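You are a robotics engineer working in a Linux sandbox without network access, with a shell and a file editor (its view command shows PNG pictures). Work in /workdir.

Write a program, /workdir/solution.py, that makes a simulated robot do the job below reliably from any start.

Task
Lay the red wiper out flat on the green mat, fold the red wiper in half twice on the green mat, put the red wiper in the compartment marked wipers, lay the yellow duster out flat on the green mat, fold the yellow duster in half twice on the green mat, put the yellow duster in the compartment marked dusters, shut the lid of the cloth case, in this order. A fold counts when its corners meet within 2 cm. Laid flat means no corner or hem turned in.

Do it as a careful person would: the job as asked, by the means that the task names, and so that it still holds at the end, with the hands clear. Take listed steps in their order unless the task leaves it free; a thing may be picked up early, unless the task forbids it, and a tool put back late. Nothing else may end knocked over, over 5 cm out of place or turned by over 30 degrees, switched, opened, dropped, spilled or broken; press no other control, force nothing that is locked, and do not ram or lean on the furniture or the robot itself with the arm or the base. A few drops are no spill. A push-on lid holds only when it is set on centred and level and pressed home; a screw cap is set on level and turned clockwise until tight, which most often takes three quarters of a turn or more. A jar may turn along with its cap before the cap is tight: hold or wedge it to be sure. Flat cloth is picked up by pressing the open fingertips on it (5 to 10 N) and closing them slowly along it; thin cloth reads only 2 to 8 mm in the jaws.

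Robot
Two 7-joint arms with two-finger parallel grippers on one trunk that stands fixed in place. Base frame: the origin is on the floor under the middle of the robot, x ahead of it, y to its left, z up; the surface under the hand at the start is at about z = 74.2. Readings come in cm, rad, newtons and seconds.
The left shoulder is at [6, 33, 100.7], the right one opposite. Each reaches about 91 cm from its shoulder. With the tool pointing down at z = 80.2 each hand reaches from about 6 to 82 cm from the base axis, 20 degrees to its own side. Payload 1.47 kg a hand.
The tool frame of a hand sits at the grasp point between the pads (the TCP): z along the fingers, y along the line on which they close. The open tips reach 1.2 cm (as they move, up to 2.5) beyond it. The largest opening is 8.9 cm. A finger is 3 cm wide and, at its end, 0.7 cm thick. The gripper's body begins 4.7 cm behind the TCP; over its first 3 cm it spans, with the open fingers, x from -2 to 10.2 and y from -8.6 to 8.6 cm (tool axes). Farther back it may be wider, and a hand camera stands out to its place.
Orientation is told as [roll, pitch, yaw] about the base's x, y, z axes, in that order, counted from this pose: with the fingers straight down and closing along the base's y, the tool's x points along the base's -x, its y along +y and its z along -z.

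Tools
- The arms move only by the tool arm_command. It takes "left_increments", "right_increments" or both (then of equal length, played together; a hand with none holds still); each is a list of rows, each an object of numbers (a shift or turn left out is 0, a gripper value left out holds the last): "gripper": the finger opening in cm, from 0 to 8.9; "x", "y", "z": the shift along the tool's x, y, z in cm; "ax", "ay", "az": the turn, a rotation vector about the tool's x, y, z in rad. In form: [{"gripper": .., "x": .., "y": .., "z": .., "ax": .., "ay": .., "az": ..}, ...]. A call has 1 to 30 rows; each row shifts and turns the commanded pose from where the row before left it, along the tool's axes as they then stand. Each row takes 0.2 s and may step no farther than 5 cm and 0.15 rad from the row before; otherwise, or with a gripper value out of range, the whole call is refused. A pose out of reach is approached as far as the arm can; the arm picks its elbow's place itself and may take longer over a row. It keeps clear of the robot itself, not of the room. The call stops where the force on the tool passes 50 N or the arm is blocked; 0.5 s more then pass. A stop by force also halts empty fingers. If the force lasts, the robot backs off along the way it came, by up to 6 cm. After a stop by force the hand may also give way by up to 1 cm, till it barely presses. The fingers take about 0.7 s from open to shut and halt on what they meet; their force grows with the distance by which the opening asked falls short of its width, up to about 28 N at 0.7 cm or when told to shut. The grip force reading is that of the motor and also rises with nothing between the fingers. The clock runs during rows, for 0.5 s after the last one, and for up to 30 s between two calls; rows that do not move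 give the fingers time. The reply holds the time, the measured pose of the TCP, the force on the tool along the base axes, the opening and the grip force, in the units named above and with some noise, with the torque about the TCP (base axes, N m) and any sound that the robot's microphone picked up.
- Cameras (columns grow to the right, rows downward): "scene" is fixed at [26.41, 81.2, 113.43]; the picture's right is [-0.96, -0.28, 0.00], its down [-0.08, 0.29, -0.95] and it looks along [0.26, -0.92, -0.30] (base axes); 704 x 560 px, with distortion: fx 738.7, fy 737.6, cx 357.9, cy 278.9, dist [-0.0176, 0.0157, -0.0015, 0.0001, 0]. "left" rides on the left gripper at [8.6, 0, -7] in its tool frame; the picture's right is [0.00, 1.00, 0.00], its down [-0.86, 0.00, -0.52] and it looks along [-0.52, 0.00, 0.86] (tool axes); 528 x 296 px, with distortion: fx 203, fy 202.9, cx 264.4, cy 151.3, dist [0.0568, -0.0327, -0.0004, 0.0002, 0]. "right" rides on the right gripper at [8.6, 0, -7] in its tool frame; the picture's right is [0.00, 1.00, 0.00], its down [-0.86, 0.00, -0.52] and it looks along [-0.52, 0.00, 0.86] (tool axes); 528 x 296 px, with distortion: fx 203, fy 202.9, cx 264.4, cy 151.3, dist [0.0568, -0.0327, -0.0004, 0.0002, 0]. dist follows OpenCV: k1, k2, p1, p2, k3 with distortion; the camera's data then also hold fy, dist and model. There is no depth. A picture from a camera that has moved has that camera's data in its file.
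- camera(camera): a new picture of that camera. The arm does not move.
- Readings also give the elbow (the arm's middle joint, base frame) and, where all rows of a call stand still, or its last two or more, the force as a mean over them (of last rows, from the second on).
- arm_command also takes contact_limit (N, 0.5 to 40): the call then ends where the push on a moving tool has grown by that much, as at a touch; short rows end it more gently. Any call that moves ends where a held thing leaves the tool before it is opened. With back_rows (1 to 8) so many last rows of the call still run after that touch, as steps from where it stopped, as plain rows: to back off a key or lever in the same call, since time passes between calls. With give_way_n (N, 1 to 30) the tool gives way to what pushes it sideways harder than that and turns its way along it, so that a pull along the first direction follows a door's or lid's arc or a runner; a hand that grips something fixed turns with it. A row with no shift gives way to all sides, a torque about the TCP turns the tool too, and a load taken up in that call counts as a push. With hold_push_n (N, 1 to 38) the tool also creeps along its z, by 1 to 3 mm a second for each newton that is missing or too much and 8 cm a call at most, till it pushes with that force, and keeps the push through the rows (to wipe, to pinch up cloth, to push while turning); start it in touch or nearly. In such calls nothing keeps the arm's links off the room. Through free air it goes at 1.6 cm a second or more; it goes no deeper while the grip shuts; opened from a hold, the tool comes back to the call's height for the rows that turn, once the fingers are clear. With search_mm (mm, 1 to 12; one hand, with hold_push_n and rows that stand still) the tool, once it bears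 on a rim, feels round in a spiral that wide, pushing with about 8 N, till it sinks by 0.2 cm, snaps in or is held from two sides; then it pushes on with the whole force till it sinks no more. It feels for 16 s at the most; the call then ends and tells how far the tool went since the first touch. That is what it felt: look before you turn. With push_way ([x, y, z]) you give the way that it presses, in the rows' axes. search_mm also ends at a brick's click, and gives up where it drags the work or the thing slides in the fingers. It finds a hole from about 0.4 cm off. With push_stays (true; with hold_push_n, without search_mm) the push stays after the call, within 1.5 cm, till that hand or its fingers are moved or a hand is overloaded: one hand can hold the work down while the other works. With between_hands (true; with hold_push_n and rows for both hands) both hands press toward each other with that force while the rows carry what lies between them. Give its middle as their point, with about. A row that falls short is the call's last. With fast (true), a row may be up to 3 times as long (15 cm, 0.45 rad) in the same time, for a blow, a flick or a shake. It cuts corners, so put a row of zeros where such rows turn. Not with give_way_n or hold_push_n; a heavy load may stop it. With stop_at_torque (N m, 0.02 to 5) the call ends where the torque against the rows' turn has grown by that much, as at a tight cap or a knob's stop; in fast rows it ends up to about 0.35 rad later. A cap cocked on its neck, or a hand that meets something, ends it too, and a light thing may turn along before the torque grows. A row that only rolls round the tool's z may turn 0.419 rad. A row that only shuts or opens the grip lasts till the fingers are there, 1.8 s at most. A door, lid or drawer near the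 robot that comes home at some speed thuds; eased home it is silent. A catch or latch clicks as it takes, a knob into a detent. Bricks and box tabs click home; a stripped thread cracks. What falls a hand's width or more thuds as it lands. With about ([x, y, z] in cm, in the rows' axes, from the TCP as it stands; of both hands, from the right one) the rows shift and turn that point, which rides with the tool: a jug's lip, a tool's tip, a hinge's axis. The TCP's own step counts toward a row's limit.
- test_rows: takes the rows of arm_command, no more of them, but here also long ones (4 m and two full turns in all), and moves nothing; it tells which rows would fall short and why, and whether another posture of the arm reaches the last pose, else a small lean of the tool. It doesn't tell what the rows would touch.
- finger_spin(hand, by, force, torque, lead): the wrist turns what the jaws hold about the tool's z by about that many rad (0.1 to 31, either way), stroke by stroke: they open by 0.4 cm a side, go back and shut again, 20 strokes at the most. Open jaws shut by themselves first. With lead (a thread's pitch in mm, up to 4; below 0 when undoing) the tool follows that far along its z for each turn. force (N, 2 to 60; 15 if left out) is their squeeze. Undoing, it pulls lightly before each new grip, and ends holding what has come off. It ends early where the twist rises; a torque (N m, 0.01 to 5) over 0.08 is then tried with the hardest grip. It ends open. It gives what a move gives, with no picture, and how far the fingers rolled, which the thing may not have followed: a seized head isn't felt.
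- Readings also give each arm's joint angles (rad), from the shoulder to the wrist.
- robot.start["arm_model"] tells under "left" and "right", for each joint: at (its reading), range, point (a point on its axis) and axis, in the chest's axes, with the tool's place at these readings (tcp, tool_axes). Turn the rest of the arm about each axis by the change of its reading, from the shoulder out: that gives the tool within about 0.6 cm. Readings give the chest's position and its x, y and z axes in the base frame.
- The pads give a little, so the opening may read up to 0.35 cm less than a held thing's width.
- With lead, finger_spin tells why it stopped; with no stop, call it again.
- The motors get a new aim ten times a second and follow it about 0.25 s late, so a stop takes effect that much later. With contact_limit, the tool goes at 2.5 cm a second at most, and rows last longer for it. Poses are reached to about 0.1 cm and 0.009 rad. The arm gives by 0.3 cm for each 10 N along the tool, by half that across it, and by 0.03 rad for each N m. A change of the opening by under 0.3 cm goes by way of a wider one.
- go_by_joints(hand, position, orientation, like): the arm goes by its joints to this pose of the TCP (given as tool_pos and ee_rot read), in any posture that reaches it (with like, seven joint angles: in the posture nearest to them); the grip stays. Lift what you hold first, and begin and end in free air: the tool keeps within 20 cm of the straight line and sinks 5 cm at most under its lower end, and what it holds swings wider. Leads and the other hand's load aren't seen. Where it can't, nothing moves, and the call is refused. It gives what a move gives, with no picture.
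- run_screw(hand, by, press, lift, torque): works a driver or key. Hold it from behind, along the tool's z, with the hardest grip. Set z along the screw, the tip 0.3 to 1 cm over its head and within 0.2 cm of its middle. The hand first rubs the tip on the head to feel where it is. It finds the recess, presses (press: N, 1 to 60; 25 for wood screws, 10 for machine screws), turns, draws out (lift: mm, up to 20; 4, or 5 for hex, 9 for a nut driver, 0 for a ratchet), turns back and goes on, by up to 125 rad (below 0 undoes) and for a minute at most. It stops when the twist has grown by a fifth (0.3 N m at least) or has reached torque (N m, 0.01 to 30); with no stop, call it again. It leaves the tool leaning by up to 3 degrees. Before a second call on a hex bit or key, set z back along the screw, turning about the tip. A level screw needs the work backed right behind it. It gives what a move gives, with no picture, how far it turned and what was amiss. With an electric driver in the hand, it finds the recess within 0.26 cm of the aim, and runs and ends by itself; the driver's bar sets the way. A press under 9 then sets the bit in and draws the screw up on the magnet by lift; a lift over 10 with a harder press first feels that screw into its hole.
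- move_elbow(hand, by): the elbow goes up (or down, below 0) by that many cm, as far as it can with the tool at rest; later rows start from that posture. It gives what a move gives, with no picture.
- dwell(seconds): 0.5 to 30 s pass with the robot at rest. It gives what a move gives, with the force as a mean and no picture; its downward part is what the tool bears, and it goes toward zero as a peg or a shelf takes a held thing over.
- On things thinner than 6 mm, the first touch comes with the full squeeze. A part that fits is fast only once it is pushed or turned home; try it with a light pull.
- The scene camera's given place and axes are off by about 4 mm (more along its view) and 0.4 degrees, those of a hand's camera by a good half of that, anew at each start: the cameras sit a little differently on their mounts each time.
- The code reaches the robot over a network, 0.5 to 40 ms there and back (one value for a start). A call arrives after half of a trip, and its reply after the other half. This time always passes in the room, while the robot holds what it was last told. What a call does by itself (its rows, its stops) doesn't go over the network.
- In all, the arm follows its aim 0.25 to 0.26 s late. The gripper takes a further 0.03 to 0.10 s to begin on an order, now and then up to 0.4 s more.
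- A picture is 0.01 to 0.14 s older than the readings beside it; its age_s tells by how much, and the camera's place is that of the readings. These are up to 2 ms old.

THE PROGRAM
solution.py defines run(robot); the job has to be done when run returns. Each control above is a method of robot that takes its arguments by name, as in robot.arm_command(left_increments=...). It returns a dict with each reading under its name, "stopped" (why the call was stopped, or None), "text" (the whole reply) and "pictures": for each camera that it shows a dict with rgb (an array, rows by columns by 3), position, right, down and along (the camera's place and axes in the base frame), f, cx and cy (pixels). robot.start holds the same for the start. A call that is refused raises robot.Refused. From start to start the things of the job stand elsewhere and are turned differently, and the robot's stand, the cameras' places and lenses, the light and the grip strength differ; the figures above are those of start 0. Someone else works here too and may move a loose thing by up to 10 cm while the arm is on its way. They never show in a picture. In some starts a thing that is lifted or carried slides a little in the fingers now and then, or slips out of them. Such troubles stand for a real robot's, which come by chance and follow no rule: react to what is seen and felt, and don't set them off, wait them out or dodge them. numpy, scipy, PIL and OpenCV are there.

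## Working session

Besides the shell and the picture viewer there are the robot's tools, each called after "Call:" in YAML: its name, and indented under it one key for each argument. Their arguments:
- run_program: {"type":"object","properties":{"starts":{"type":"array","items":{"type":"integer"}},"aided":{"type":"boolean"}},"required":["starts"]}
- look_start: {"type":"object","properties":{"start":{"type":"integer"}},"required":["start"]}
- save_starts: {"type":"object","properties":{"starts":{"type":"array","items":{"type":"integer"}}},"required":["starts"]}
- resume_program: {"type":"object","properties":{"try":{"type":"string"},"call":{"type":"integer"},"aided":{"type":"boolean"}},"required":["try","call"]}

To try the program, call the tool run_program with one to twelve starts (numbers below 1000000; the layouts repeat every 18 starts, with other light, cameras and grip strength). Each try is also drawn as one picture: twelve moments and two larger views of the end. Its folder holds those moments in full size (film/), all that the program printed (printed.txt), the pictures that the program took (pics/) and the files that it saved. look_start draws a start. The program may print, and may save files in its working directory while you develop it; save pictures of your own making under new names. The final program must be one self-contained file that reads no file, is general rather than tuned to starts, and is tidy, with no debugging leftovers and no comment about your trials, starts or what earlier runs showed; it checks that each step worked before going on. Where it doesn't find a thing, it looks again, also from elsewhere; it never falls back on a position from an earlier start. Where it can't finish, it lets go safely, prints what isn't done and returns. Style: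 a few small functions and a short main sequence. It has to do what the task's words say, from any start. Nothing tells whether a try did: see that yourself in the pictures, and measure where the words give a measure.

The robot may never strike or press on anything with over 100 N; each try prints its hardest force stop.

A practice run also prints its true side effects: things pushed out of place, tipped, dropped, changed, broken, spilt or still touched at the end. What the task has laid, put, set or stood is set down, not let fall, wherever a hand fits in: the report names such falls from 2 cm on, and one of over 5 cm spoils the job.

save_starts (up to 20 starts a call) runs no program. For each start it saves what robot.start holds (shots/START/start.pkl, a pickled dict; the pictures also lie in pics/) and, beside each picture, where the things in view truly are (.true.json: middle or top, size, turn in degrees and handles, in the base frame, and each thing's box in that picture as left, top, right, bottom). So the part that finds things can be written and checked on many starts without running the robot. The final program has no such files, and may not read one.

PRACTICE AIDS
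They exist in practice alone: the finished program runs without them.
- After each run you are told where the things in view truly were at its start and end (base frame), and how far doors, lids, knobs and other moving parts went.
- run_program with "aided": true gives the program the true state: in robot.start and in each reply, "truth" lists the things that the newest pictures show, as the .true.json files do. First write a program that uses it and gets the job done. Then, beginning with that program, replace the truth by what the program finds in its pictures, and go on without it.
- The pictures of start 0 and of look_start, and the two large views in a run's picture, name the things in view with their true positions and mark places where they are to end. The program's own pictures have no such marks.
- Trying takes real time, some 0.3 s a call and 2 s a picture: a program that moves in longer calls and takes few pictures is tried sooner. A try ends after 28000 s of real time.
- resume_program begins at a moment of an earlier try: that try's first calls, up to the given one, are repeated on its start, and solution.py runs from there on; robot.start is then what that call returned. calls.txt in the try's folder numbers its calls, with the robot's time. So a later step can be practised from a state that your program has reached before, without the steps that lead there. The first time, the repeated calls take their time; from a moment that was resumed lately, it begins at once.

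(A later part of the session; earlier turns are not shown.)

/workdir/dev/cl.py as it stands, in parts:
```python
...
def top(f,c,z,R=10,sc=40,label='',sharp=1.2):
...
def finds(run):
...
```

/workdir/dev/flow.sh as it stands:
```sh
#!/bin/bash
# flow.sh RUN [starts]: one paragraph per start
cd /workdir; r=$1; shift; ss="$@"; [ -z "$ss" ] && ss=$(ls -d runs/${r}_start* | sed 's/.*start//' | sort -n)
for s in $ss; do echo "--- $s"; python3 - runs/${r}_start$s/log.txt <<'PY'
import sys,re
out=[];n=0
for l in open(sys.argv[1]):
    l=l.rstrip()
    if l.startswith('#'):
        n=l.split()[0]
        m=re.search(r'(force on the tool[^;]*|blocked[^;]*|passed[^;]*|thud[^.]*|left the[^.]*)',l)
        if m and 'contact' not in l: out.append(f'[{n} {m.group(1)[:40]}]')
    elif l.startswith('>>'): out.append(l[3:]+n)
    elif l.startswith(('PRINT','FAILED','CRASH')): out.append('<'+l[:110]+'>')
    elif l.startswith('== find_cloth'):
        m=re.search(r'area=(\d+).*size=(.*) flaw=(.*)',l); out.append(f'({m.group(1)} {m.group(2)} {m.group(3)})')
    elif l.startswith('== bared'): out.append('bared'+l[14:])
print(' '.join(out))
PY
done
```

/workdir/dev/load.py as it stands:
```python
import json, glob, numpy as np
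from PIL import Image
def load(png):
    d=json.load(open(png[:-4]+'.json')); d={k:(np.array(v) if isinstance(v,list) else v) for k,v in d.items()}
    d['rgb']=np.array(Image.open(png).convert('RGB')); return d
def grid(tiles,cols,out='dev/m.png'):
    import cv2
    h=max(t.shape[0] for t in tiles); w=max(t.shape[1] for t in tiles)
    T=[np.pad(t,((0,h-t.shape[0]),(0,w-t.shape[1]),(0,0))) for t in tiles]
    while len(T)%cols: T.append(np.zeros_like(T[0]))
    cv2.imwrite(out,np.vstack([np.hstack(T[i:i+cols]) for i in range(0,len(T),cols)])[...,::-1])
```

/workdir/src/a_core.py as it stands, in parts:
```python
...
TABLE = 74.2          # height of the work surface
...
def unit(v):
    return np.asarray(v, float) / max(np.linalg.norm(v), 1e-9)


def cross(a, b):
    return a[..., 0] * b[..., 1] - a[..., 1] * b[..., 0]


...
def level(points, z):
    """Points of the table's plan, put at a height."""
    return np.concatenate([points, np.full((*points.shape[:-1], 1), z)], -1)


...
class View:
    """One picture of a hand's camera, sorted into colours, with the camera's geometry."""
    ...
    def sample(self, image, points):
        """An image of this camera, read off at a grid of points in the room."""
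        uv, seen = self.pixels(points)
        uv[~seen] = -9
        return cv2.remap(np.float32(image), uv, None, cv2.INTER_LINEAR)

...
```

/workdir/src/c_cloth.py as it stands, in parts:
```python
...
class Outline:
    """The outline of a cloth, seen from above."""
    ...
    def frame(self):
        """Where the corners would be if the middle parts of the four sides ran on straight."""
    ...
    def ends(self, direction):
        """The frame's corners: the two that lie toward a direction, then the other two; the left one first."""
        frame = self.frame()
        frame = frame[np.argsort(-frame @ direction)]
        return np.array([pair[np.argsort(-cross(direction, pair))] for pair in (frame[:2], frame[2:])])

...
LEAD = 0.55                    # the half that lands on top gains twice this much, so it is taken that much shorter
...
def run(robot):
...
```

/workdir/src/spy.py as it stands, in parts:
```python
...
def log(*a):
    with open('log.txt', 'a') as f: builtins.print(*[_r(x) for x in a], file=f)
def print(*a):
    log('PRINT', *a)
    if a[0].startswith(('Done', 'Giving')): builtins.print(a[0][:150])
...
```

```bash
cd /workdir; for s in 0 2 3 5 8 10 11; do dev/flow.sh 022 $s | sed 's/\[#[0-9]* force on the tool changed by as much as \]//g; s/laying out the [a-z]* cloth: //g' | cut -c1-1150; done; python3 - <<'E'
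import json,glob
for s in range(18):
    T={}
    for f in glob.glob(f'/workdir/shots/{s}/**/*.true.json',recursive=True):
        for t in json.load(open(f))['things']: T[t['name']]=t
    print(s,'mat',T['green mat']['top'][:2],'case',T.get('cloth case',{}).get('centre',[0,0])[:2],T.get('cloth case',{}).get('yaw'),'red',T.get('red wiper',{}).get('centre',[0,0])[:2],'yel',T.get('yellow duster',{}).get('centre',[0,0])[:2])
E
```

```text
--- 0
carry_case#6 lay_flat#19 (211 [51.1, 45.74] 66.34) open_up#21 lay_out#33  (427 [17.99, 27.72] 16.81) <PRINT a hand has no cloth; going on> (415 [16.43, 26.73] 12.48) lay_out#57  (703 [24.07, 28.71] 7.41) unroll#65 (821 [27.58, 29.24] 5.43) unroll#72 (837 [28.12, 29.31] 4.46) unroll#79 (845 [28.49, 29.32] 3.07) unroll#86 (849 [28.71, 29.25] 1.90) unroll#93 (860 [29.18, 29.19] 1.26) open_up#100 <PRINT the left arm fell short; going on> (857 [29.13, 29.18] 1.41) open_up#108 <PRINT the left arm fell short; going on> (856 [29.13, 29.15] 1.59) open_up#116 <PRINT the left arm fell short; going on> (856 [29.12, 29.15] 1.42) open_up#125 <PRINT the left arm fell short; going on> (857 [29.16, 29.18] 1.59) open_up#133 <PRINT the left arm fell short; going on> (857 [29.13, 29.16] 1.36) open_up#141 <PRINT the left arm fell short; going on> (855 [29.06, 29.16] 1.42) open_up#150 <PRINT the left arm fell short; going on> (855 [29.07, 29.14] 1.39) open_up#158 <PRINT the left arm fell short; going on> (855 [29.11, 29.15] 1.44) open_up#167 <PRINT the left arm fell short; going on> (855 [29.15, 29.18] 1.39) open_up#175 <PRINT the left arm fell short; go
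--- 2
carry_case#6 lay_flat#18 (227 [14.1, 17.1] 20.97) open_up#20 <PRINT the right arm fell short; going on> (327 [23.19, 14.34] 17.64) open_up#37 <PRINT the left arm fell short; going on> (327 [23.19, 14.39] 17.18) open_up#45 <PRINT the left arm fell short; going on> (327 [23.26, 14.39] 17.55) open_up#53 <PRINT the left arm fell short; going on> (327 [23.1, 14.49] 18.15) open_up#62 <PRINT the left arm fell short; going on> (327 [23.23, 14.35] 17.52) open_up#70 <PRINT the left arm fell short; going on> (326 [23.19, 14.32] 17.33) open_up#78 [#79 force on the tool passed its limit at 50] <PRINT a move was stopped (stopped in row 13 (right hand): the force on the tool pass> (326 [23.2, 14.37] 17.35) open_up#85 <PRINT the left arm fell short; going on> (326 [23.08, 14.35] 17.46) open_up#94 <PRINT the left arm fell short; going on> (327 [23.12, 14.4] 17.81) open_up#102 <PRINT the left arm fell short; going on> (328 [23.33, 14.42] 17.30) open_up#110 [#111 force on the tool passed its limit at 50] <PRINT a move was stopped (stopped in row 12 (right hand): the force on the tool pass> (327 [23.19, 14.32] 17.29) open_up#117 <PRINT the left arm fel
--- 3
carry_case#6 lay_flat#18 (247 [13.27, 20.85] 20.82) open_up#20 [#32 left the tool; the commanded pose is now] <PRINT a move was stopped (stopped in row 3 (right hand): the held thing left the > (399 [27.95, 18.94] 14.95) open_up#40 <PRINT the left arm fell short; going on> (400 [28.54, 19.0] 14.86) open_up#48 <PRINT the left arm fell short; going on> (400 [27.76, 18.55] 15.07) open_up#56 <PRINT the left arm fell short; going on> (400 [27.56, 15.61] 15.52) open_up#65 <PRINT the left arm fell short; going on> (400 [27.54, 15.82] 15.20) open_up#73 [#74 force on the tool passed its limit at 50] <PRINT a move was stopped (stopped in row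 12 (right hand): the force on the tool p> (400 [27.62, 15.8] 15.77) open_up#80 <PRINT the left arm fell short; going on> (399 [27.71, 15.59] 15.41) open_up#88 <PRINT the left arm fell short; going on> (400 [28.24, 18.75] 14.73) open_up#97 <PRINT the left arm fell short; going on> (401 [27.94, 18.44] 14.52) open_up#105 <PRINT the left arm fell short; going on> (400 [27.87, 18.71] 15.18) open_up#113 <PRINT the left arm fell short; going on> (400 [27.94, 18.42] 14.81) open_up#121 <PRINT the left arm fell sho
--- 5
carry_case#6 [#13 left the tool; the commanded pose is now] <PRINT move_case: a move was stopped (stopped in row 16 (right hand): the held thing left the tool; the command> carry_case#19 lay_flat#32 (243 [13.83, 19.06] 17.40) open_up#34 lay_out#46  (414 [27.23, 18.46] 17.44) open_up#54 [#55 force on the tool passed its limit at 60] <PRINT a move was stopped (stopped in row 15 (left hand): the force on the tool pa> (415 [27.3, 18.2] 18.26) open_up#61 <PRINT the left arm fell short; going on> (413 [27.54, 18.31] 17.83) open_up#68 <PRINT the left arm fell short; going on> [#72 force on the tool passed its limit at 53] (414 [26.89, 18.84] 16.87) open_up#76 <PRINT the left arm fell short; going on> [#80 force on the tool passed its limit at 52] (414 [27.14, 18.08] 18.45) open_up#84 <PRINT the left arm fell short; going on> [#88 force on the tool passed its limit at 52] (414 [27.07, 18.44] 17.72) open_up#92 <PRINT the left arm fell short; going on> [#96 force on the tool passed its limit at 52] (411 [27.66, 18.57] 17.77) open_up#100 <PRINT the left arm fell short; going on> <CRASH Traceback (most recent call last):>
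--- 8
carry_case#6 lay_flat#19 (234 [18.0, 17.38] 23.66) open_up#23 lay_out#35  (434 [17.8, 27.67] 19.17) <PRINT a hand has no cloth; going on> (409 [15.19, 27.88] 14.02) lay_out#59  (294 [26.26, 17.5] 25.92) lay_out#71  (480 [25.14, 26.69] 12.29) lay_out#83  (747 [25.19, 29.1] 6.75) unroll#91 (829 [28.37, 28.98] 3.64) unroll#98 (855 [29.16, 28.99] 1.58) lay_out#109  (787 [26.47, 29.23] 3.45) unroll#117 (863 [29.23, 29.18] 1.31) unroll#124 (858 [29.0, 29.08] 1.04) lay_out#135  (791 [26.6, 29.21] 3.41) unroll#143 (862 [29.14, 29.32] 1.19) unroll#150 (859 [29.14, 29.16] 0.65) [#161 left the tool; the commanded pose is now] <PRINT a move was stopped (stopped in row 3 (left hand): the held thing left the tool> (790 [26.68, 29.22] 4.71) lay_out#173  (743 [25.44, 29.55] 7.94) unroll#181 (806 [27.63, 29.18] 4.41) unroll#188 (837 [28.67, 28.94] 1.88) unroll#195 (840 [28.75, 28.95] 1.13) open_up#202 <PRINT the left arm fell short; going on> (842 [28.67, 28.91] 1.34) open_up#209 <PRINT the left arm fell short; going on> <FAILED the red cloth does not come to lie flat> carry_case#221  shut_lid#234 [#243 thud] <PRINT shut_lid: the lid is not shut; tr
--- 10
carry_case#7  carry_case#20 lay_flat#32 (320 [18.28, 20.46] 13.78) open_up#34 <PRINT the cloth offers no second hold; going on> (325 [25.75, 15.26] 16.97) open_up#49 <PRINT the left arm fell short; going on> (328 [25.84, 15.32] 16.95) open_up#57 <PRINT the left arm fell short; going on> (327 [25.86, 15.17] 16.90) open_up#65 <PRINT the left arm fell short; going on> (327 [25.81, 15.2] 16.85) open_up#73 <PRINT the left arm fell short; going on> (326 [25.65, 15.47] 16.24) open_up#82 [#83 force on the tool passed its limit at 50] <PRINT a move was stopped (stopped in row 11 (right hand): the force on the tool pass> (325 [25.72, 15.05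] 16.19) open_up#89 [#90 force on the tool passed its limit at 50] <PRINT a move was stopped (stopped in row 11 (right hand): the force on the tool pass> (327 [25.59, 15.49] 16.34) open_up#96 <PRINT the left arm fell short; going on> (327 [25.8, 15.21] 16.04) open_up#104 <PRINT the left arm fell short; going on> (326 [25.73, 15.52] 16.12) open_up#112 <PRINT the left arm fell short; going on> (327 [25.85, 15.43] 16.94) open_up#120 [#121 force on the tool passed its limit at 50] <PRINT a move was stopped (stop
--- 11
carry_case#6 lay_flat#19 (257 [14.09, 19.35] 21.71) open_up#21 lay_out#33  (601 [23.53, 26.81] 13.20) lay_out#45  (754 [26.99, 28.02] 3.94) unroll#53 (863 [29.56, 29.11] 2.04) unroll#60 (855 [29.33, 28.95] 2.02) lay_out#71  (806 [26.88, 29.54] 2.93) unroll#79 (881 [29.57, 29.6] 0.81) fold_first#86 (878 [29.44, 29.59] 0.87) [#94 left the tool; the commanded pose is now] <PRINT fold_first: a move was stopped (stopped in row 3 (left hand): the held thing left the tool; the commande> fold_first#99 (832 [27.91, 29.69] 3.26) <FAILED it no longer lies flat> carry_case#108 shut_lid#121 <PRINT shut_lid: the right arm fell short; trying again> [#131 thud] shut_lid#132
0 mat [58.7, -14.0] case [63.2, -25.9] 113.0 red [48.5, 18.7] yel [67.9, 23.5]
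1 mat [53.8, -9.0] case [42.3, -40.1] -8.0 red [43.1, 23.7] yel [67.2, 27.4]
2 mat [43.8, 11.0] case [52.8, -31.1] -106.0 red [30.3, 44.1] yel [58.2, 44.0]
3 mat [43.8, -14.0] case [44.5, -21.9] -28.0 red [33.7, 24.1] yel [56.7, 27.2]
4 mat [53.8, -9.0] case [67.1, -35.4] -155.0 red [41.8, 29.9] yel [64.9, 25.8]
5 mat [58.8, -14.0] case [66.0, -20.1] 20.0 red [47.2, 27.3] yel [69.1, 23.6]
6 mat [58.8, -14.0] case [0, 0] None red [48.2, 25.9] yel [69.2, 18.3]
7 mat [48.8, -4.0] case [58.5, -40.7] 154.0 red [39.5, 33.1] yel [61.4, 27.5]
8 mat [48.8, -9.0] case [45.8, -26.4] 5.0 red [35.8, 27.7] yel [60.5, 26.7]
9 mat [58.8, -14.0] case [74.3, -22.8] -167.0 red [45.4, 18.0] yel [67.2, 21.4]
10 mat [53.7, -4.0] case [50.3, -10.0] 29.0 red [41.6, 31.8] yel [63.4, 32.0]
11 mat [48.8, -4.0] case [57.8, -45.7] 86.0 red [35.8, 28.7] yel [61.2, 28.0]
12 mat [48.8, -4.0] case [62.2, -30.7] 172.0 red [35.9, 27.3] yel [61.7, 36.9]
13 mat [58.8, -4.0] case [61.5, -39.2] 7.0 red [46.0, 31.0] yel [68.6, 36.2]
14 mat [53.7, 1.0] case [0, 0] None red [40.0, 35.6] yel [67.6, 38.7]Traceback (most recent call last):
  File "<stdin>", line 6, in <module>
KeyError: 'green mat'
```

```bash
cd /workdir; python3 dev/cl.py 6 19 8 022_0:3~9 022_8:4~7 022_8:-8~-5;  grep -A4 ">> unroll" runs/022_start0/log.txt | grep "^#" | cut -c1-175 | awk 'NR%4==2||NR%4==3' | head -10; sed -n '/>> open_up/,/PRINT/p' runs/022_start2/log.txt | head -14 | cut -c1-330;  sed -n '/>> open_up/,/PRINT/p' runs/022_start3/log.txt | head -17 | tail -6| cut -c1-230
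```

```text
#67 t=157.3 real=738 l:[62.71, -1.65, 77.11] f=[0.0, -0.1, 1.0] w=0.27 j7=2.185 r:[59.1, -25.86, 76.96] f=[0.1, -0.6, 0.2] w=0.25 j7=1.669 
#68 t=161.4 real=769 l:[68.95, -2.56, 76.83] f=[-4.2, 0.2, 6.1] w=0.26 j7=2.037 r:[65.43, -26.75, 76.85] f=[-3.9, 1.5, 4.4] w=0.25 j7=1.644 
#74 t=177.5 real=801 l:[68.26, -2.61, 76.89] f=[2.5, 1.1, 5.0] w=0.33 j7=2.091 r:[64.72, -26.55, 76.97] f=[0.0, 0.6, 0.3] w=0.35 j7=1.655 
#75 t=180.0 real=817 l:[69.69, -2.85, 76.83] f=[-2.7, -1.1, 4.5] w=0.02 j7=2.014 r:[66.55, -26.83, 76.79] f=[-1.0, 0.9, 3.6] w=0.0 j7=1.646  left hand out of reach, approached
#81 t=196.0 real=854 l:[68.68, -2.78, 76.87] f=[-0.1, -1.3, 1.6] w=0.3 j7=2.121 r:[65.81, -26.83, 76.96] f=[0.6, -0.1, 0.3] w=0.35 j7=1.63 
#82 t=198.6 real=875 l:[70.31, -2.92, 76.83] f=[-1.7, -0.1, 5.8] w=0.3 j7=2.051 r:[67.77, -27.04, 76.85] f=[0.9, 0.7, 2.9] w=0.28 j7=1.628  left hand out of reach, approached 
#88 t=214.6 real=913 l:[70.09, -2.93, 77.11] f=[-0.3, -0.8, -0.4] w=0.2 j7=2.072 r:[66.65, -26.78, 77.13] f=[-0.5, 0.6, 0.1] w=0.39 j7=1.651 
#89 t=217.0 real=928 l:[71.53, -3.11, 76.88] f=[-4.1, 0.5, 4.9] w=0.24 j7=2.0 r:[68.54, -27.04, 76.82] f=[0.5, -0.4, 4.5] w=0.39 j7=1.649  left hand out of reach, approached a
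#95 t=232.9 real=961 l:[71.28, -3.25, 76.98] f=[0.3, 0.1, 0.1] w=0.29 j7=2.044 r:[67.72, -26.66, 77.01] f=[-0.4, -0.7, -0.7] w=0.32 j7=1.667 
#96 t=234.6 real=972 l:[72.68, -3.38, 76.92] f=[-1.0, 0.6, 3.1] w=0.34 j7=1.99 r:[69.15, -26.73, 76.8] f=[-4.3, -0.2, 6.8] w=0.32 j7=1.667  left hand out of reach, approached 
>> open_up
#21 t=40.2 real=79 l:[33.9, 54.07, 82.59] f=[0.3, 0.5, -1.0] w=4.76 j7=-1.038 
#22 t=41.5 real=86 l:[34.25, 54.25, 77.46] f=[-0.7, -0.4, -0.3] w=4.76 j7=-1.033 
#23 t=44.7 real=112 l:[33.53, 52.22, 76.7] f=[0.5, 1.6, 9.1] w=0.41 j7=-0.995 
#24 t=45.8 real=121 l:[33.21, 51.89, 78.89] f=[-0.5, -0.5, -0.8] w=0.41 j7=-0.998 
#25 t=52.4 real=178 l:[45.42, 0.53, 99.68] f=[0.4, -0.2, -0.6] w=0.41 j7=-0.461 
#26 t=54.7 real=199 l:[61.81, 14.25, 78.26] f=[-0.8, -0.2, 0.1] w=0.41 j7=-1.011 
#27 t=57.9 real=227 r:[44.4, -2.53, 110.59] f=[-0.2, 1.3, 0.5] w=8.9 j7=0.787 
#28 pic pics/037_right.png [44.4, -2.53, 110.59, 3.14, 0.35, -0.0] 8.9
#29 t=60.4 real=252 r:[44.14, -1.81, 110.66] f=[-0.9, -0.3, -0.9] w=4.07 j7=0.433  right hand out of reach, approached as far as the arm can: row 5 (row 5: the arm would meet the other arm; short by 0.3 cm and 0.122 rad)
PRINT laying out the red cloth: the right arm fell short; going on
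>> open_up
#38 t=79.1 real=300 l:[41.04, 18.28, 110.42] f=[15.1, 25.7, 2.6] w=4.85 j7=-0.946  left hand out of reach, approached as far as the arm can: row 11 (row 11: the arm would meet the other arm; short by 2.8 cm and 0.14 rad)
PRINT laying out the red cloth: the left arm fell short; going on
#31 t=73.4 real=323 r:[41.65, -13.81, 76.8] f=[-3.6, 3.5, 7.2] w=0.0 j7=-0.216 
#32 t=74.4 real=332 r:[41.71, -14.09, 77.53] f=[-0.7, -0.6, 1.2] w=0.0 j7=-0.194 stopped in row 3 (right hand): the held thing left the tool; the commanded pose is now the measured one
PRINT laying out the yellow cloth: a move was stopped (stopped in row 3 (right hand): the held thing left the tool; the commanded pose is now the measured one); going on
>> open_up
#41 t=92.9 real=380 l:[41.98, -0.71, 110.28] f=[0.8, 31.9, -1.9] w=4.81 j7=-0.286  left hand out of reach, approached as far as the arm can: row 11 (row 11: the arm would meet the other arm; short by 1.3 cm and 0.035 rad)
PRINT laying out the yellow cloth: the left arm fell short; going on
```

View /workdir/dev/m.png

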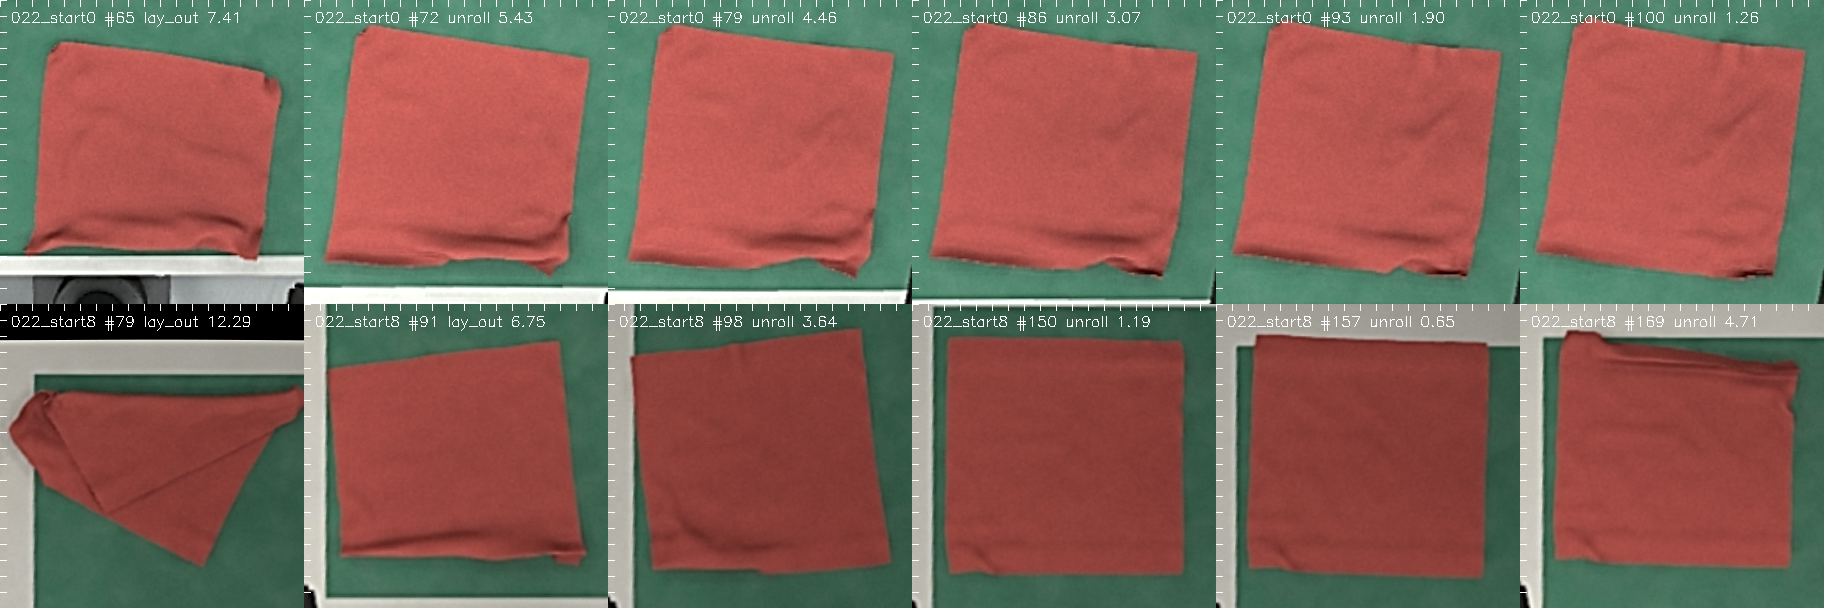

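```bash
cd /workdir
cat > dev/t9.py <<'E'
exec(open('/workdir/dev/cl.py').read().split("if __name__")[0]); exec(open('/workdir/src/b_case.py').read()); exec(open('/workdir/src/c_cloth.py').read())
def fitted(self, quad, near, far):
    def line(a, b):
        share, off = (self.edge - a) @ (b - a) / ((b - a) @ (b - a)), np.abs(cross(unit(b - a), self.edge - a))
        points = self.edge[(near < share) & (share < far) & (off < 4)]
        fit = cv2.fitLine(np.float32(points if len(points) > 5 else [a, b]), cv2.DIST_HUBER, 0, 0.01, 0.01).ravel()
        return fit[2:], fit[:2]
    lines = [(line(a, b), line(a, c)) for a, b, c in zip(quad, np.roll(quad, 1, 0), np.roll(quad, -1, 0))]
    return np.array([p + u * cross(q - p, v) / cross(u, v) for (p, u), (q, v) in lines], float)
Outline.frame=lambda s: fitted(s,fitted(s,np.array(cv2.boxPoints(cv2.minAreaRect(np.float32(s.edge))), float),.2,.8),.08,.3)
tiles=[]
for s in range(12):
    last=None
    for st,n,p,c,fl in finds(f'022_start{s}'):
        if float(fl)<2.1 and st in('unroll',):
            v=View(load(p)); o=Outline(v,('red','yellow')[s%2],TABLE+.3); F=o.ends(np.array([1.,0])).reshape(-1,2)[[0,1,3,2]]
            sides=np.roll(F,-1,0)-F; P=F+np.linspace(0,1,12)[:,None,None]*sides
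            miss=np.linalg.norm(P[...,None,:]-o.edge,axis=-1).min(-1)
            print(s,n,fl,f'{o.area:.0f}',np.round(np.linalg.norm(sides,axis=1),1),'blunt',np.round(miss[0],2),'dent',np.round(miss[1:-1].max(),2))
            for k in range(4):
                if miss[0,k]>.45: tiles.append(top(p,F[k]+2*unit(c-F[k]),TABLE+.3,4.5,20,f'{s} #{n} {miss[0,k]:.2f}',.5))
grid(tiles,10,'/workdir/dev/m.png')
E
python3 dev/t9.py; cat runs/022_start1/pics/141_right.json
```

```text
0 93 1.90 849 [29.  28.7 28.9 29.6] blunt [1.16 0.44 0.44 0.11] dent 0.79
0 100 1.26 860 [28.8 28.6 29.4 29.6] blunt [1.19 0.4  0.34 0.11] dent 0.77
1 60 1.32 844 [28.2 29.4 29.5 28.9] blunt [0.27 0.52 0.59 0.55] dent 0.46
1 67 1.42 843 [27.7 28.9 29.6 28.1] blunt [0.11 0.3  0.51 0.65] dent 1.03
1 86 1.51 843 [28.9 28.4 29.4 29.1] blunt [0.52 0.36 0.78 0.38] dent 0.38
1 105 0.81 855 [29.5 29.  29.4 27.8] blunt [0.25 0.55 0.46 0.2 ] dent 0.57
4 59 1.80 831 [29.3 28.2 29.4 29.1] blunt [1.02 2.08 0.8  0.03] dent 1.95
4 66 1.02 866 [28.5 29.3 29.5 29.6] blunt [1.12 0.13 0.42 0.32] dent 0.41
4 73 1.06 861 [28.6 29.6 29.4 29.7] blunt [1.3  0.52 0.4  0.19] dent 0.88
4 92 1.21 872 [29.7 29.7 28.9 29.4] blunt [1.23 0.47 0.38 0.12] dent 0.27
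4 111 0.87 875 [29.5 29.4 29.6 29.2] blunt [1.   0.49 0.12 0.24] dent 0.27
6 60 1.38 858 [28.6 29.4 29.  29.2] blunt [0.24 0.25 0.75 0.29] dent 0.42
6 67 1.44 857 [28.5 29.4 29.  29.1] blunt [0.18 0.26 0.62 0.47] dent 0.36
6 86 0.82 866 [29.4 29.5 29.1 29.4] blunt [0.35 0.45 0.89 0.44] dent 0.44
7 85 0.87 867 [29.3 28.8 29.1 29.2] blunt [0.46 0.46 0.16 0.02] dent 0.56
8 105 1.58 855 [28.6 29.3 29.4 29.1] blunt [0.34 0.4  0.42 1.26] dent 0.39
8 124 1.31 863 [29.6 29.  29.3 29.2] blunt [0.3  0.28 0.47 1.38] dent 0.5
8 131 1.04 858 [29.5 29.3 29.3 28.9] blunt [0.36 0.36 0.58 1.2 ] dent 0.53
8 150 1.19 862 [29.4 28.8 29.3 28.4] blunt [0.25 0.66 0.26 0.27] dent 0.77
8 157 0.65 859 [29.1 29.2 29.3 28.7] blunt [0.4  0.55 0.36 0.29] dent 0.55
8 195 1.88 837 [28.  28.8 29.  28.8] blunt [0.66 0.6  0.51 0.43] dent 1.08
8 202 1.13 840 [28.4 29.  28.5 29.1] blunt [0.61 0.16 0.38 0.4 ] dent 0.76
9 71 2.01 825 [28.7 28.6 28.5 29.3] blunt [0.24 0.38 0.51 0.33] dent 0.71
9 97 1.48 837 [28.7 29.2 29.  29.1] blunt [0.37 0.53 0.73 0.28] dent 0.7
9 104 1.37 834 [28.8 29.2 28.7 29. ] blunt [0.33 0.88 0.54 0.19] dent 1.01
9 142 1.03 853 [29.  28.9 29.4 28.6] blunt [0.33 0.24 0.64 0.28] dent 0.4
9 149 1.28 845 [28.9 29.3 29.6 29.4] blunt [0.32 0.57 0.87 0.66] dent 0.86
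9 168 2.07 825 [29.3 29.7 28.8 29.1] blunt [0.17 0.67 1.13 0.67] dent 2.15
9 187 1.03 850 [29.  28.6 29.3 28.8] blunt [0.24 0.46 0.44 0.25] dent 0.52
9 194 0.94 849 [29.  28.9 29.4 29.2] blunt [0.45 0.72 0.52 0.48] dent 0.39
11 60 2.04 863 [27.5 29.5 29.2 29.4] blunt [1.   0.12 0.29 0.44] dent 0.91
11 67 2.02 855 [28.5 29.  28.3 29.6] blunt [1.7  0.11 0.24 0.63] dent 0.61
11 86 0.81 881 [29.6 29.4 29.2 29.5] blunt [0.32 0.5  0.29 0.7 ] dent 0.54
{"position": [50.79, -26.27, 87.49], "right": [-1.0, 0.0033, 0.0012], "down": [0.0035, 0.8576, 0.5142], "along": [0.0006, 0.5142, -0.8576], "f": 203.0, "cx": 264.4, "cy": 151.3, "fy": 202.9, "dist": [0.0568, -0.0327, -0.0004, 0.0002, 0], "model": "radial", "age_s": 0.039}
```

View /workdir/dev/m.png

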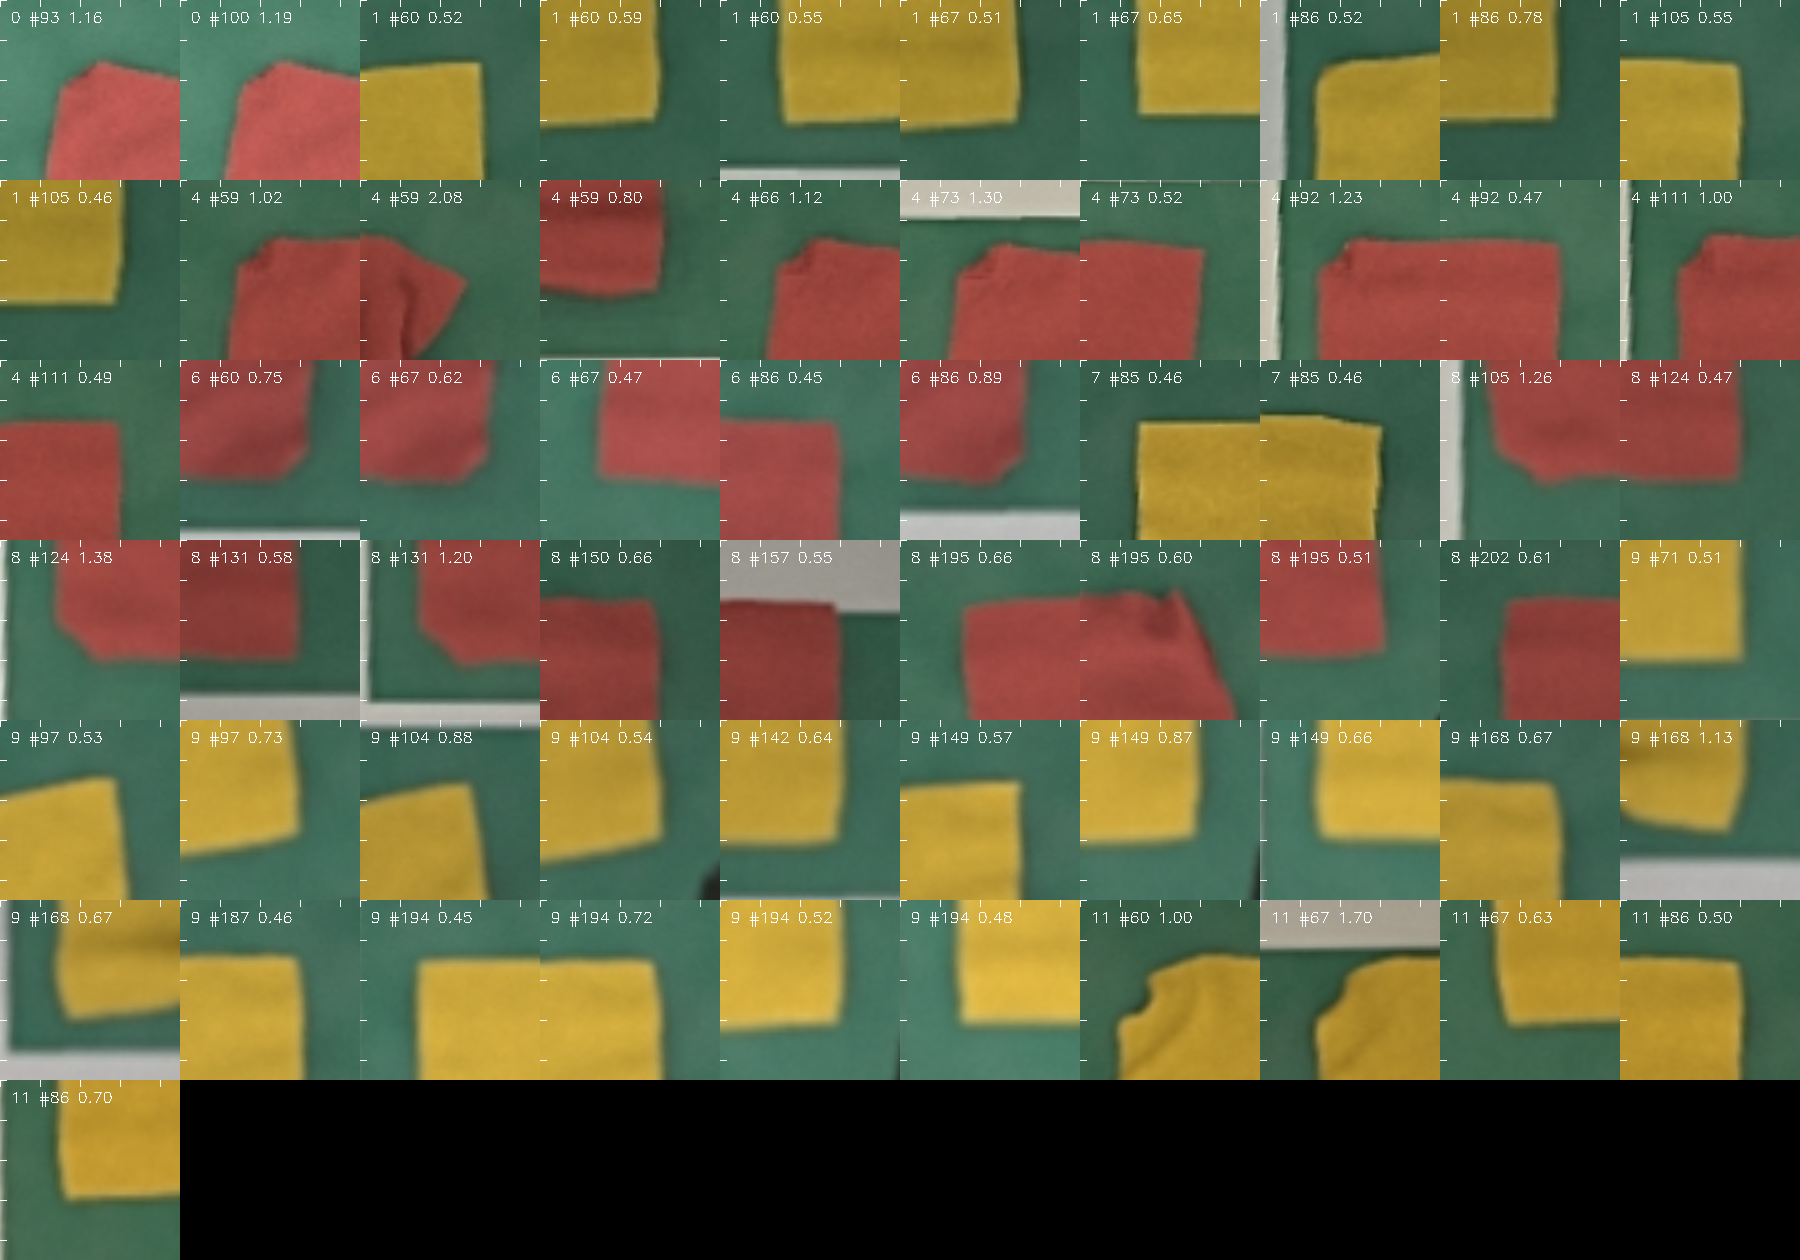

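```bash
cd /workdir; cat > dev/t9.py <<'E'
exec(open('/workdir/dev/cl.py').read().split("if __name__")[0]); exec(open('/workdir/src/b_case.py').read()); exec(open('/workdir/src/c_cloth.py').read())
def ang(self,arm):
    k = int(arm / self.STEP)
    before, after = np.roll(self.edge, k, 0) - self.edge, np.roll(self.edge, -k, 0) - self.edge
    sense = np.sign(cross(self.edge, np.roll(self.edge, -1, 0)).sum())
    return np.arctan2(sense * cross(after, before), (after * before).sum(1)) % (2 * np.pi)
T=[]
for s in range(12):
    for st,n,p,c,fl in finds(f'022_start{s}'):
        if float(fl)<2.1 and st in('unroll','fold_first'):
            v=View(load(p)); o=Outline(v,('red','yellow')[s%2],TABLE+.3); F=o.frame()
            for k in range(4):
                near=np.linalg.norm(o.edge-F[k],axis=1)<3
                a=[np.degrees(ang(o,arm)[near].min()) for arm in (1.25,1.75)]
                T.append((a[1],top(p,F[k]+1.5*unit(c-F[k]),TABLE+.3,3.5,20,f'{s}#{n} {a[0]:.0f} {a[1]:.0f}',.5)))
T.sort(key=lambda t:-t[0]); print(np.round([t[0] for t in T]))
grid([t[1] for t in T[:48]],12,'/workdir/dev/m.png')
E
python3 dev/t9.py
```

```text
[141. 139. 138. 137. 135. 133. 133. 133. 132. 132. 131. 131. 131. 130.
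 128. 128. 124. 124. 123. 120. 118. 118. 117. 117. 116. 116. 116. 116.
 115. 115. 114. 114. 114. 113. 113. 113. 113. 113. 113. 112. 112. 112.
 112. 111. 111. 111. 111. 110. 110. 110. 110. 109. 109. 109. 109. 109.
 109. 109. 108. 108. 108. 108. 108. 108. 108. 107. 107. 107. 107. 107.
 107. 107. 107. 107. 107. 107. 106. 106. 106. 106. 106. 106. 106. 106.
 106. 106. 106. 106. 106. 106. 106. 106. 106. 106. 106. 106. 105. 105.
 105. 105. 105. 105. 105. 104. 104. 104. 104. 104. 103. 103. 103. 103.
 103. 103. 103. 103. 103. 103. 102. 102. 102. 102. 102. 101. 101. 101.
 101. 101. 101. 100. 100. 100. 100. 100. 100.  99.  99.  99.  99.  98.
  98.  97.  96.  96.  95.  95.  95.  95.  95.  95.  95.  94.  94.  93.
  93.  92.]
```

View /workdir/dev/m.png

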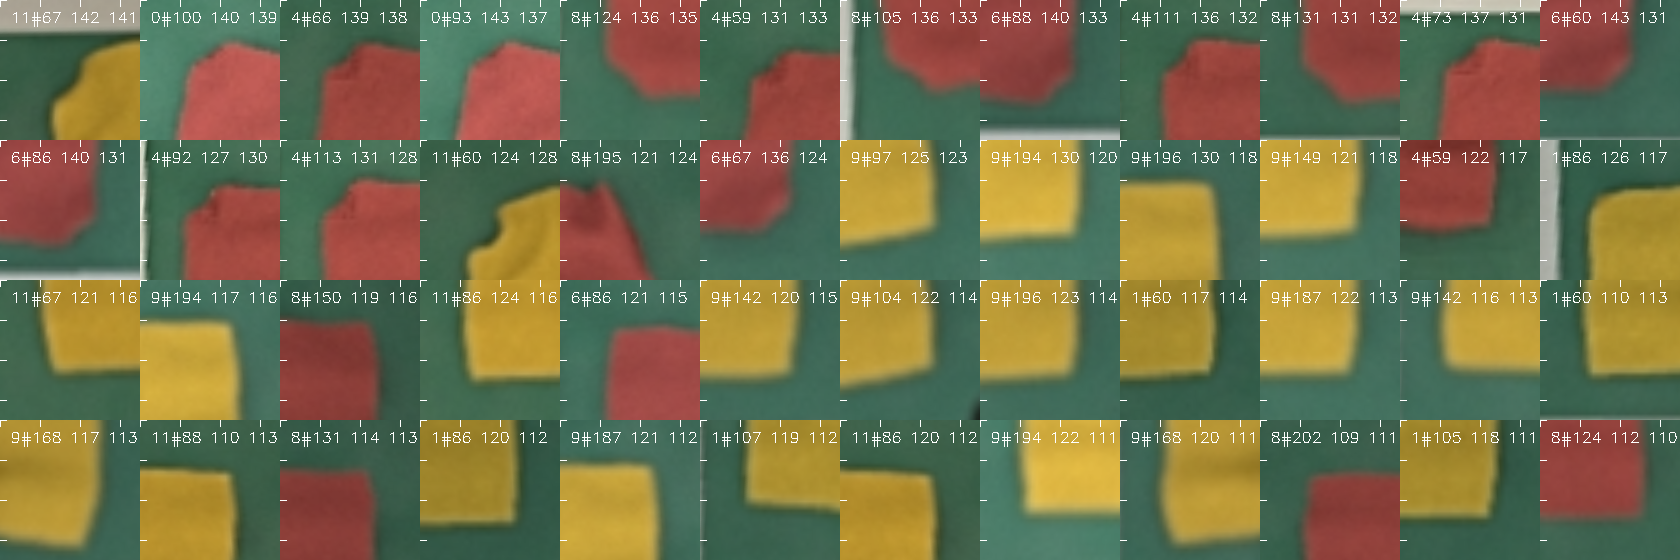

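```bash
cd /workdir; cat > dev/t9.py <<'E'
exec(open('/workdir/dev/cl.py').read().split("if __name__")[0]); exec(open('/workdir/src/b_case.py').read()); exec(open('/workdir/src/c_cloth.py').read())
def ang(edge,arm):
    k = int(arm / .25)
    before, after = np.roll(edge, k, 0) - edge, np.roll(edge, -k, 0) - edge
    sense = np.sign(cross(edge, np.roll(edge, -1, 0)).sum())
    return np.arctan2(sense * cross(after, before), (after * before).sum(1)) % (2 * np.pi)
def fine(v,col,c,thr,sig):
    s=np.arange(-20,20,.1); P=level(np.stack(np.meshgrid(c[0]+s,c[1]+s,indexing='ij'),-1),TABLE+.3)
    rgb=v.sample(v.camera['rgb'],P)+1
    m=v.sample(v.colour[col],P)>.5; g=v.sample(v.colour['green'],P)>.5
    a,b=np.median(rgb[m],0),np.median(rgb[g],0)
    w=np.log(rgb[...,0]/rgb[...,1]) if thr=='log' else rgb[...,0]-(rgb[...,1] if col=='red' else rgb[...,2])
    t=(np.median(w[m])+np.median(w[g]))/2
    M=(gaussian_filter(w,1)>t)&(cv2.dilate(np.uint8(m),np.ones((9,9)))>0)
    e=max(cv2.findContours(np.uint8(M),cv2.RETR_EXTERNAL,cv2.CHAIN_APPROX_NONE)[0],key=len)[:,0,::-1]*.1-20+c
    e=gaussian_filter1d(e,sig,axis=0,mode='wrap'); run=np.r_[0,np.cumsum(np.linalg.norm(np.diff(e,axis=0),axis=1))]
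    return np.stack([np.interp(np.arange(0,run[-1],.25),run,x) for x in e.T],1), M.sum()*.01
T=[]
for s in range(12):
    for st,n,p,c,fl in finds(f'022_start{s}'):
        if float(fl)<2.1 and st in('unroll','fold_first'):
            v=View(load(p)); col=('red','yellow')[s%2]; o=Outline(v,col,TABLE+.3); F=o.frame()
            E=[fine(v,col,np.array(c),t,1) for t in('log','diff')]
            if float(fl)<1: print(s,n,round(o.area),[round(e[1]) for e in E])
            for k in range(4):
                a=[np.degrees(ang(e,arm)[np.linalg.norm(e-F[k],axis=1)<3].min()) for e in (o.edge,E[0][0],E[1][0]) for arm in (1.25,1.75)]
                T.append(a+[s,int(n)])
T=np.array(T); T=T[np.argsort(-T[:,1])]; print(np.int32(T[:34]))
E
python3 dev/t9.py
```

```text
1 105 855 [880, 866]
1 107 855 [881, 865]
4 111 875 [887, 883]
4 113 879 [886, 882]
6 86 866 [877, 872]
6 88 864 [876, 871]
7 85 867 [887, 874]
7 87 864 [886, 873]
8 157 859 [872, 870]
9 194 849 [884, 864]
9 196 846 [884, 863]
11 86 881 [903, 886]
11 88 878 [905, 886]
[[141 140 136 136 136 137  11  67]
 [140 138 140 138 138 137   0 100]
 [139 138 131 133 130 134   4  66]
 [142 136 138 137 135 136   0  93]
 [135 135 136 136 138 138   8 124]
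 [131 133 136 137 138 138   4  59]
 [135 133 137 136 137 136   8 105]
 [140 132 138 135 136 136   6  88]
 [135 132 131 130 131 129   4 111]
 [131 131 137 135 137 136   8 131]
 [136 131 135 135 135 135   4  73]
 [142 130 144 134 140 133   6  60]
 [139 130 140 136 137 135   6  86]
 [127 129 134 134 131 134   4  92]
 [130 128 128 127 131 129   4 113]
 [124 128 124 126 121 126  11  60]
 [120 124 117 121 114 119   8 195]
 [136 123 139 133 137 131   6  67]
 [124 122 124 120 119 117   9  97]
 [130 120 122 115 119 113   9 194]
 [129 118 123 115 119 113   9 196]
 [120 118 118 116 119 115   9 149]
 [122 117 118 116 119 115   4  59]
 [125 116 131 123 129 119   1  86]
 [120 116 117 112 115 111  11  67]
 [117 115 121 112 118 112   9 194]
 [119 115 114 108 114 110   8 150]
 [123 115 114 110 115 106  11  86]
 [120 115 116 111 115 112   6  86]
 [120 114 120 115 117 112   9 142]
 [121 114 122 116 121 115   9 104]
 [122 113 119 117 120 114   9 196]
 [117 113 118 113 114 110   1  60]
 [122 113 124 117 122 115   9 187]]
```

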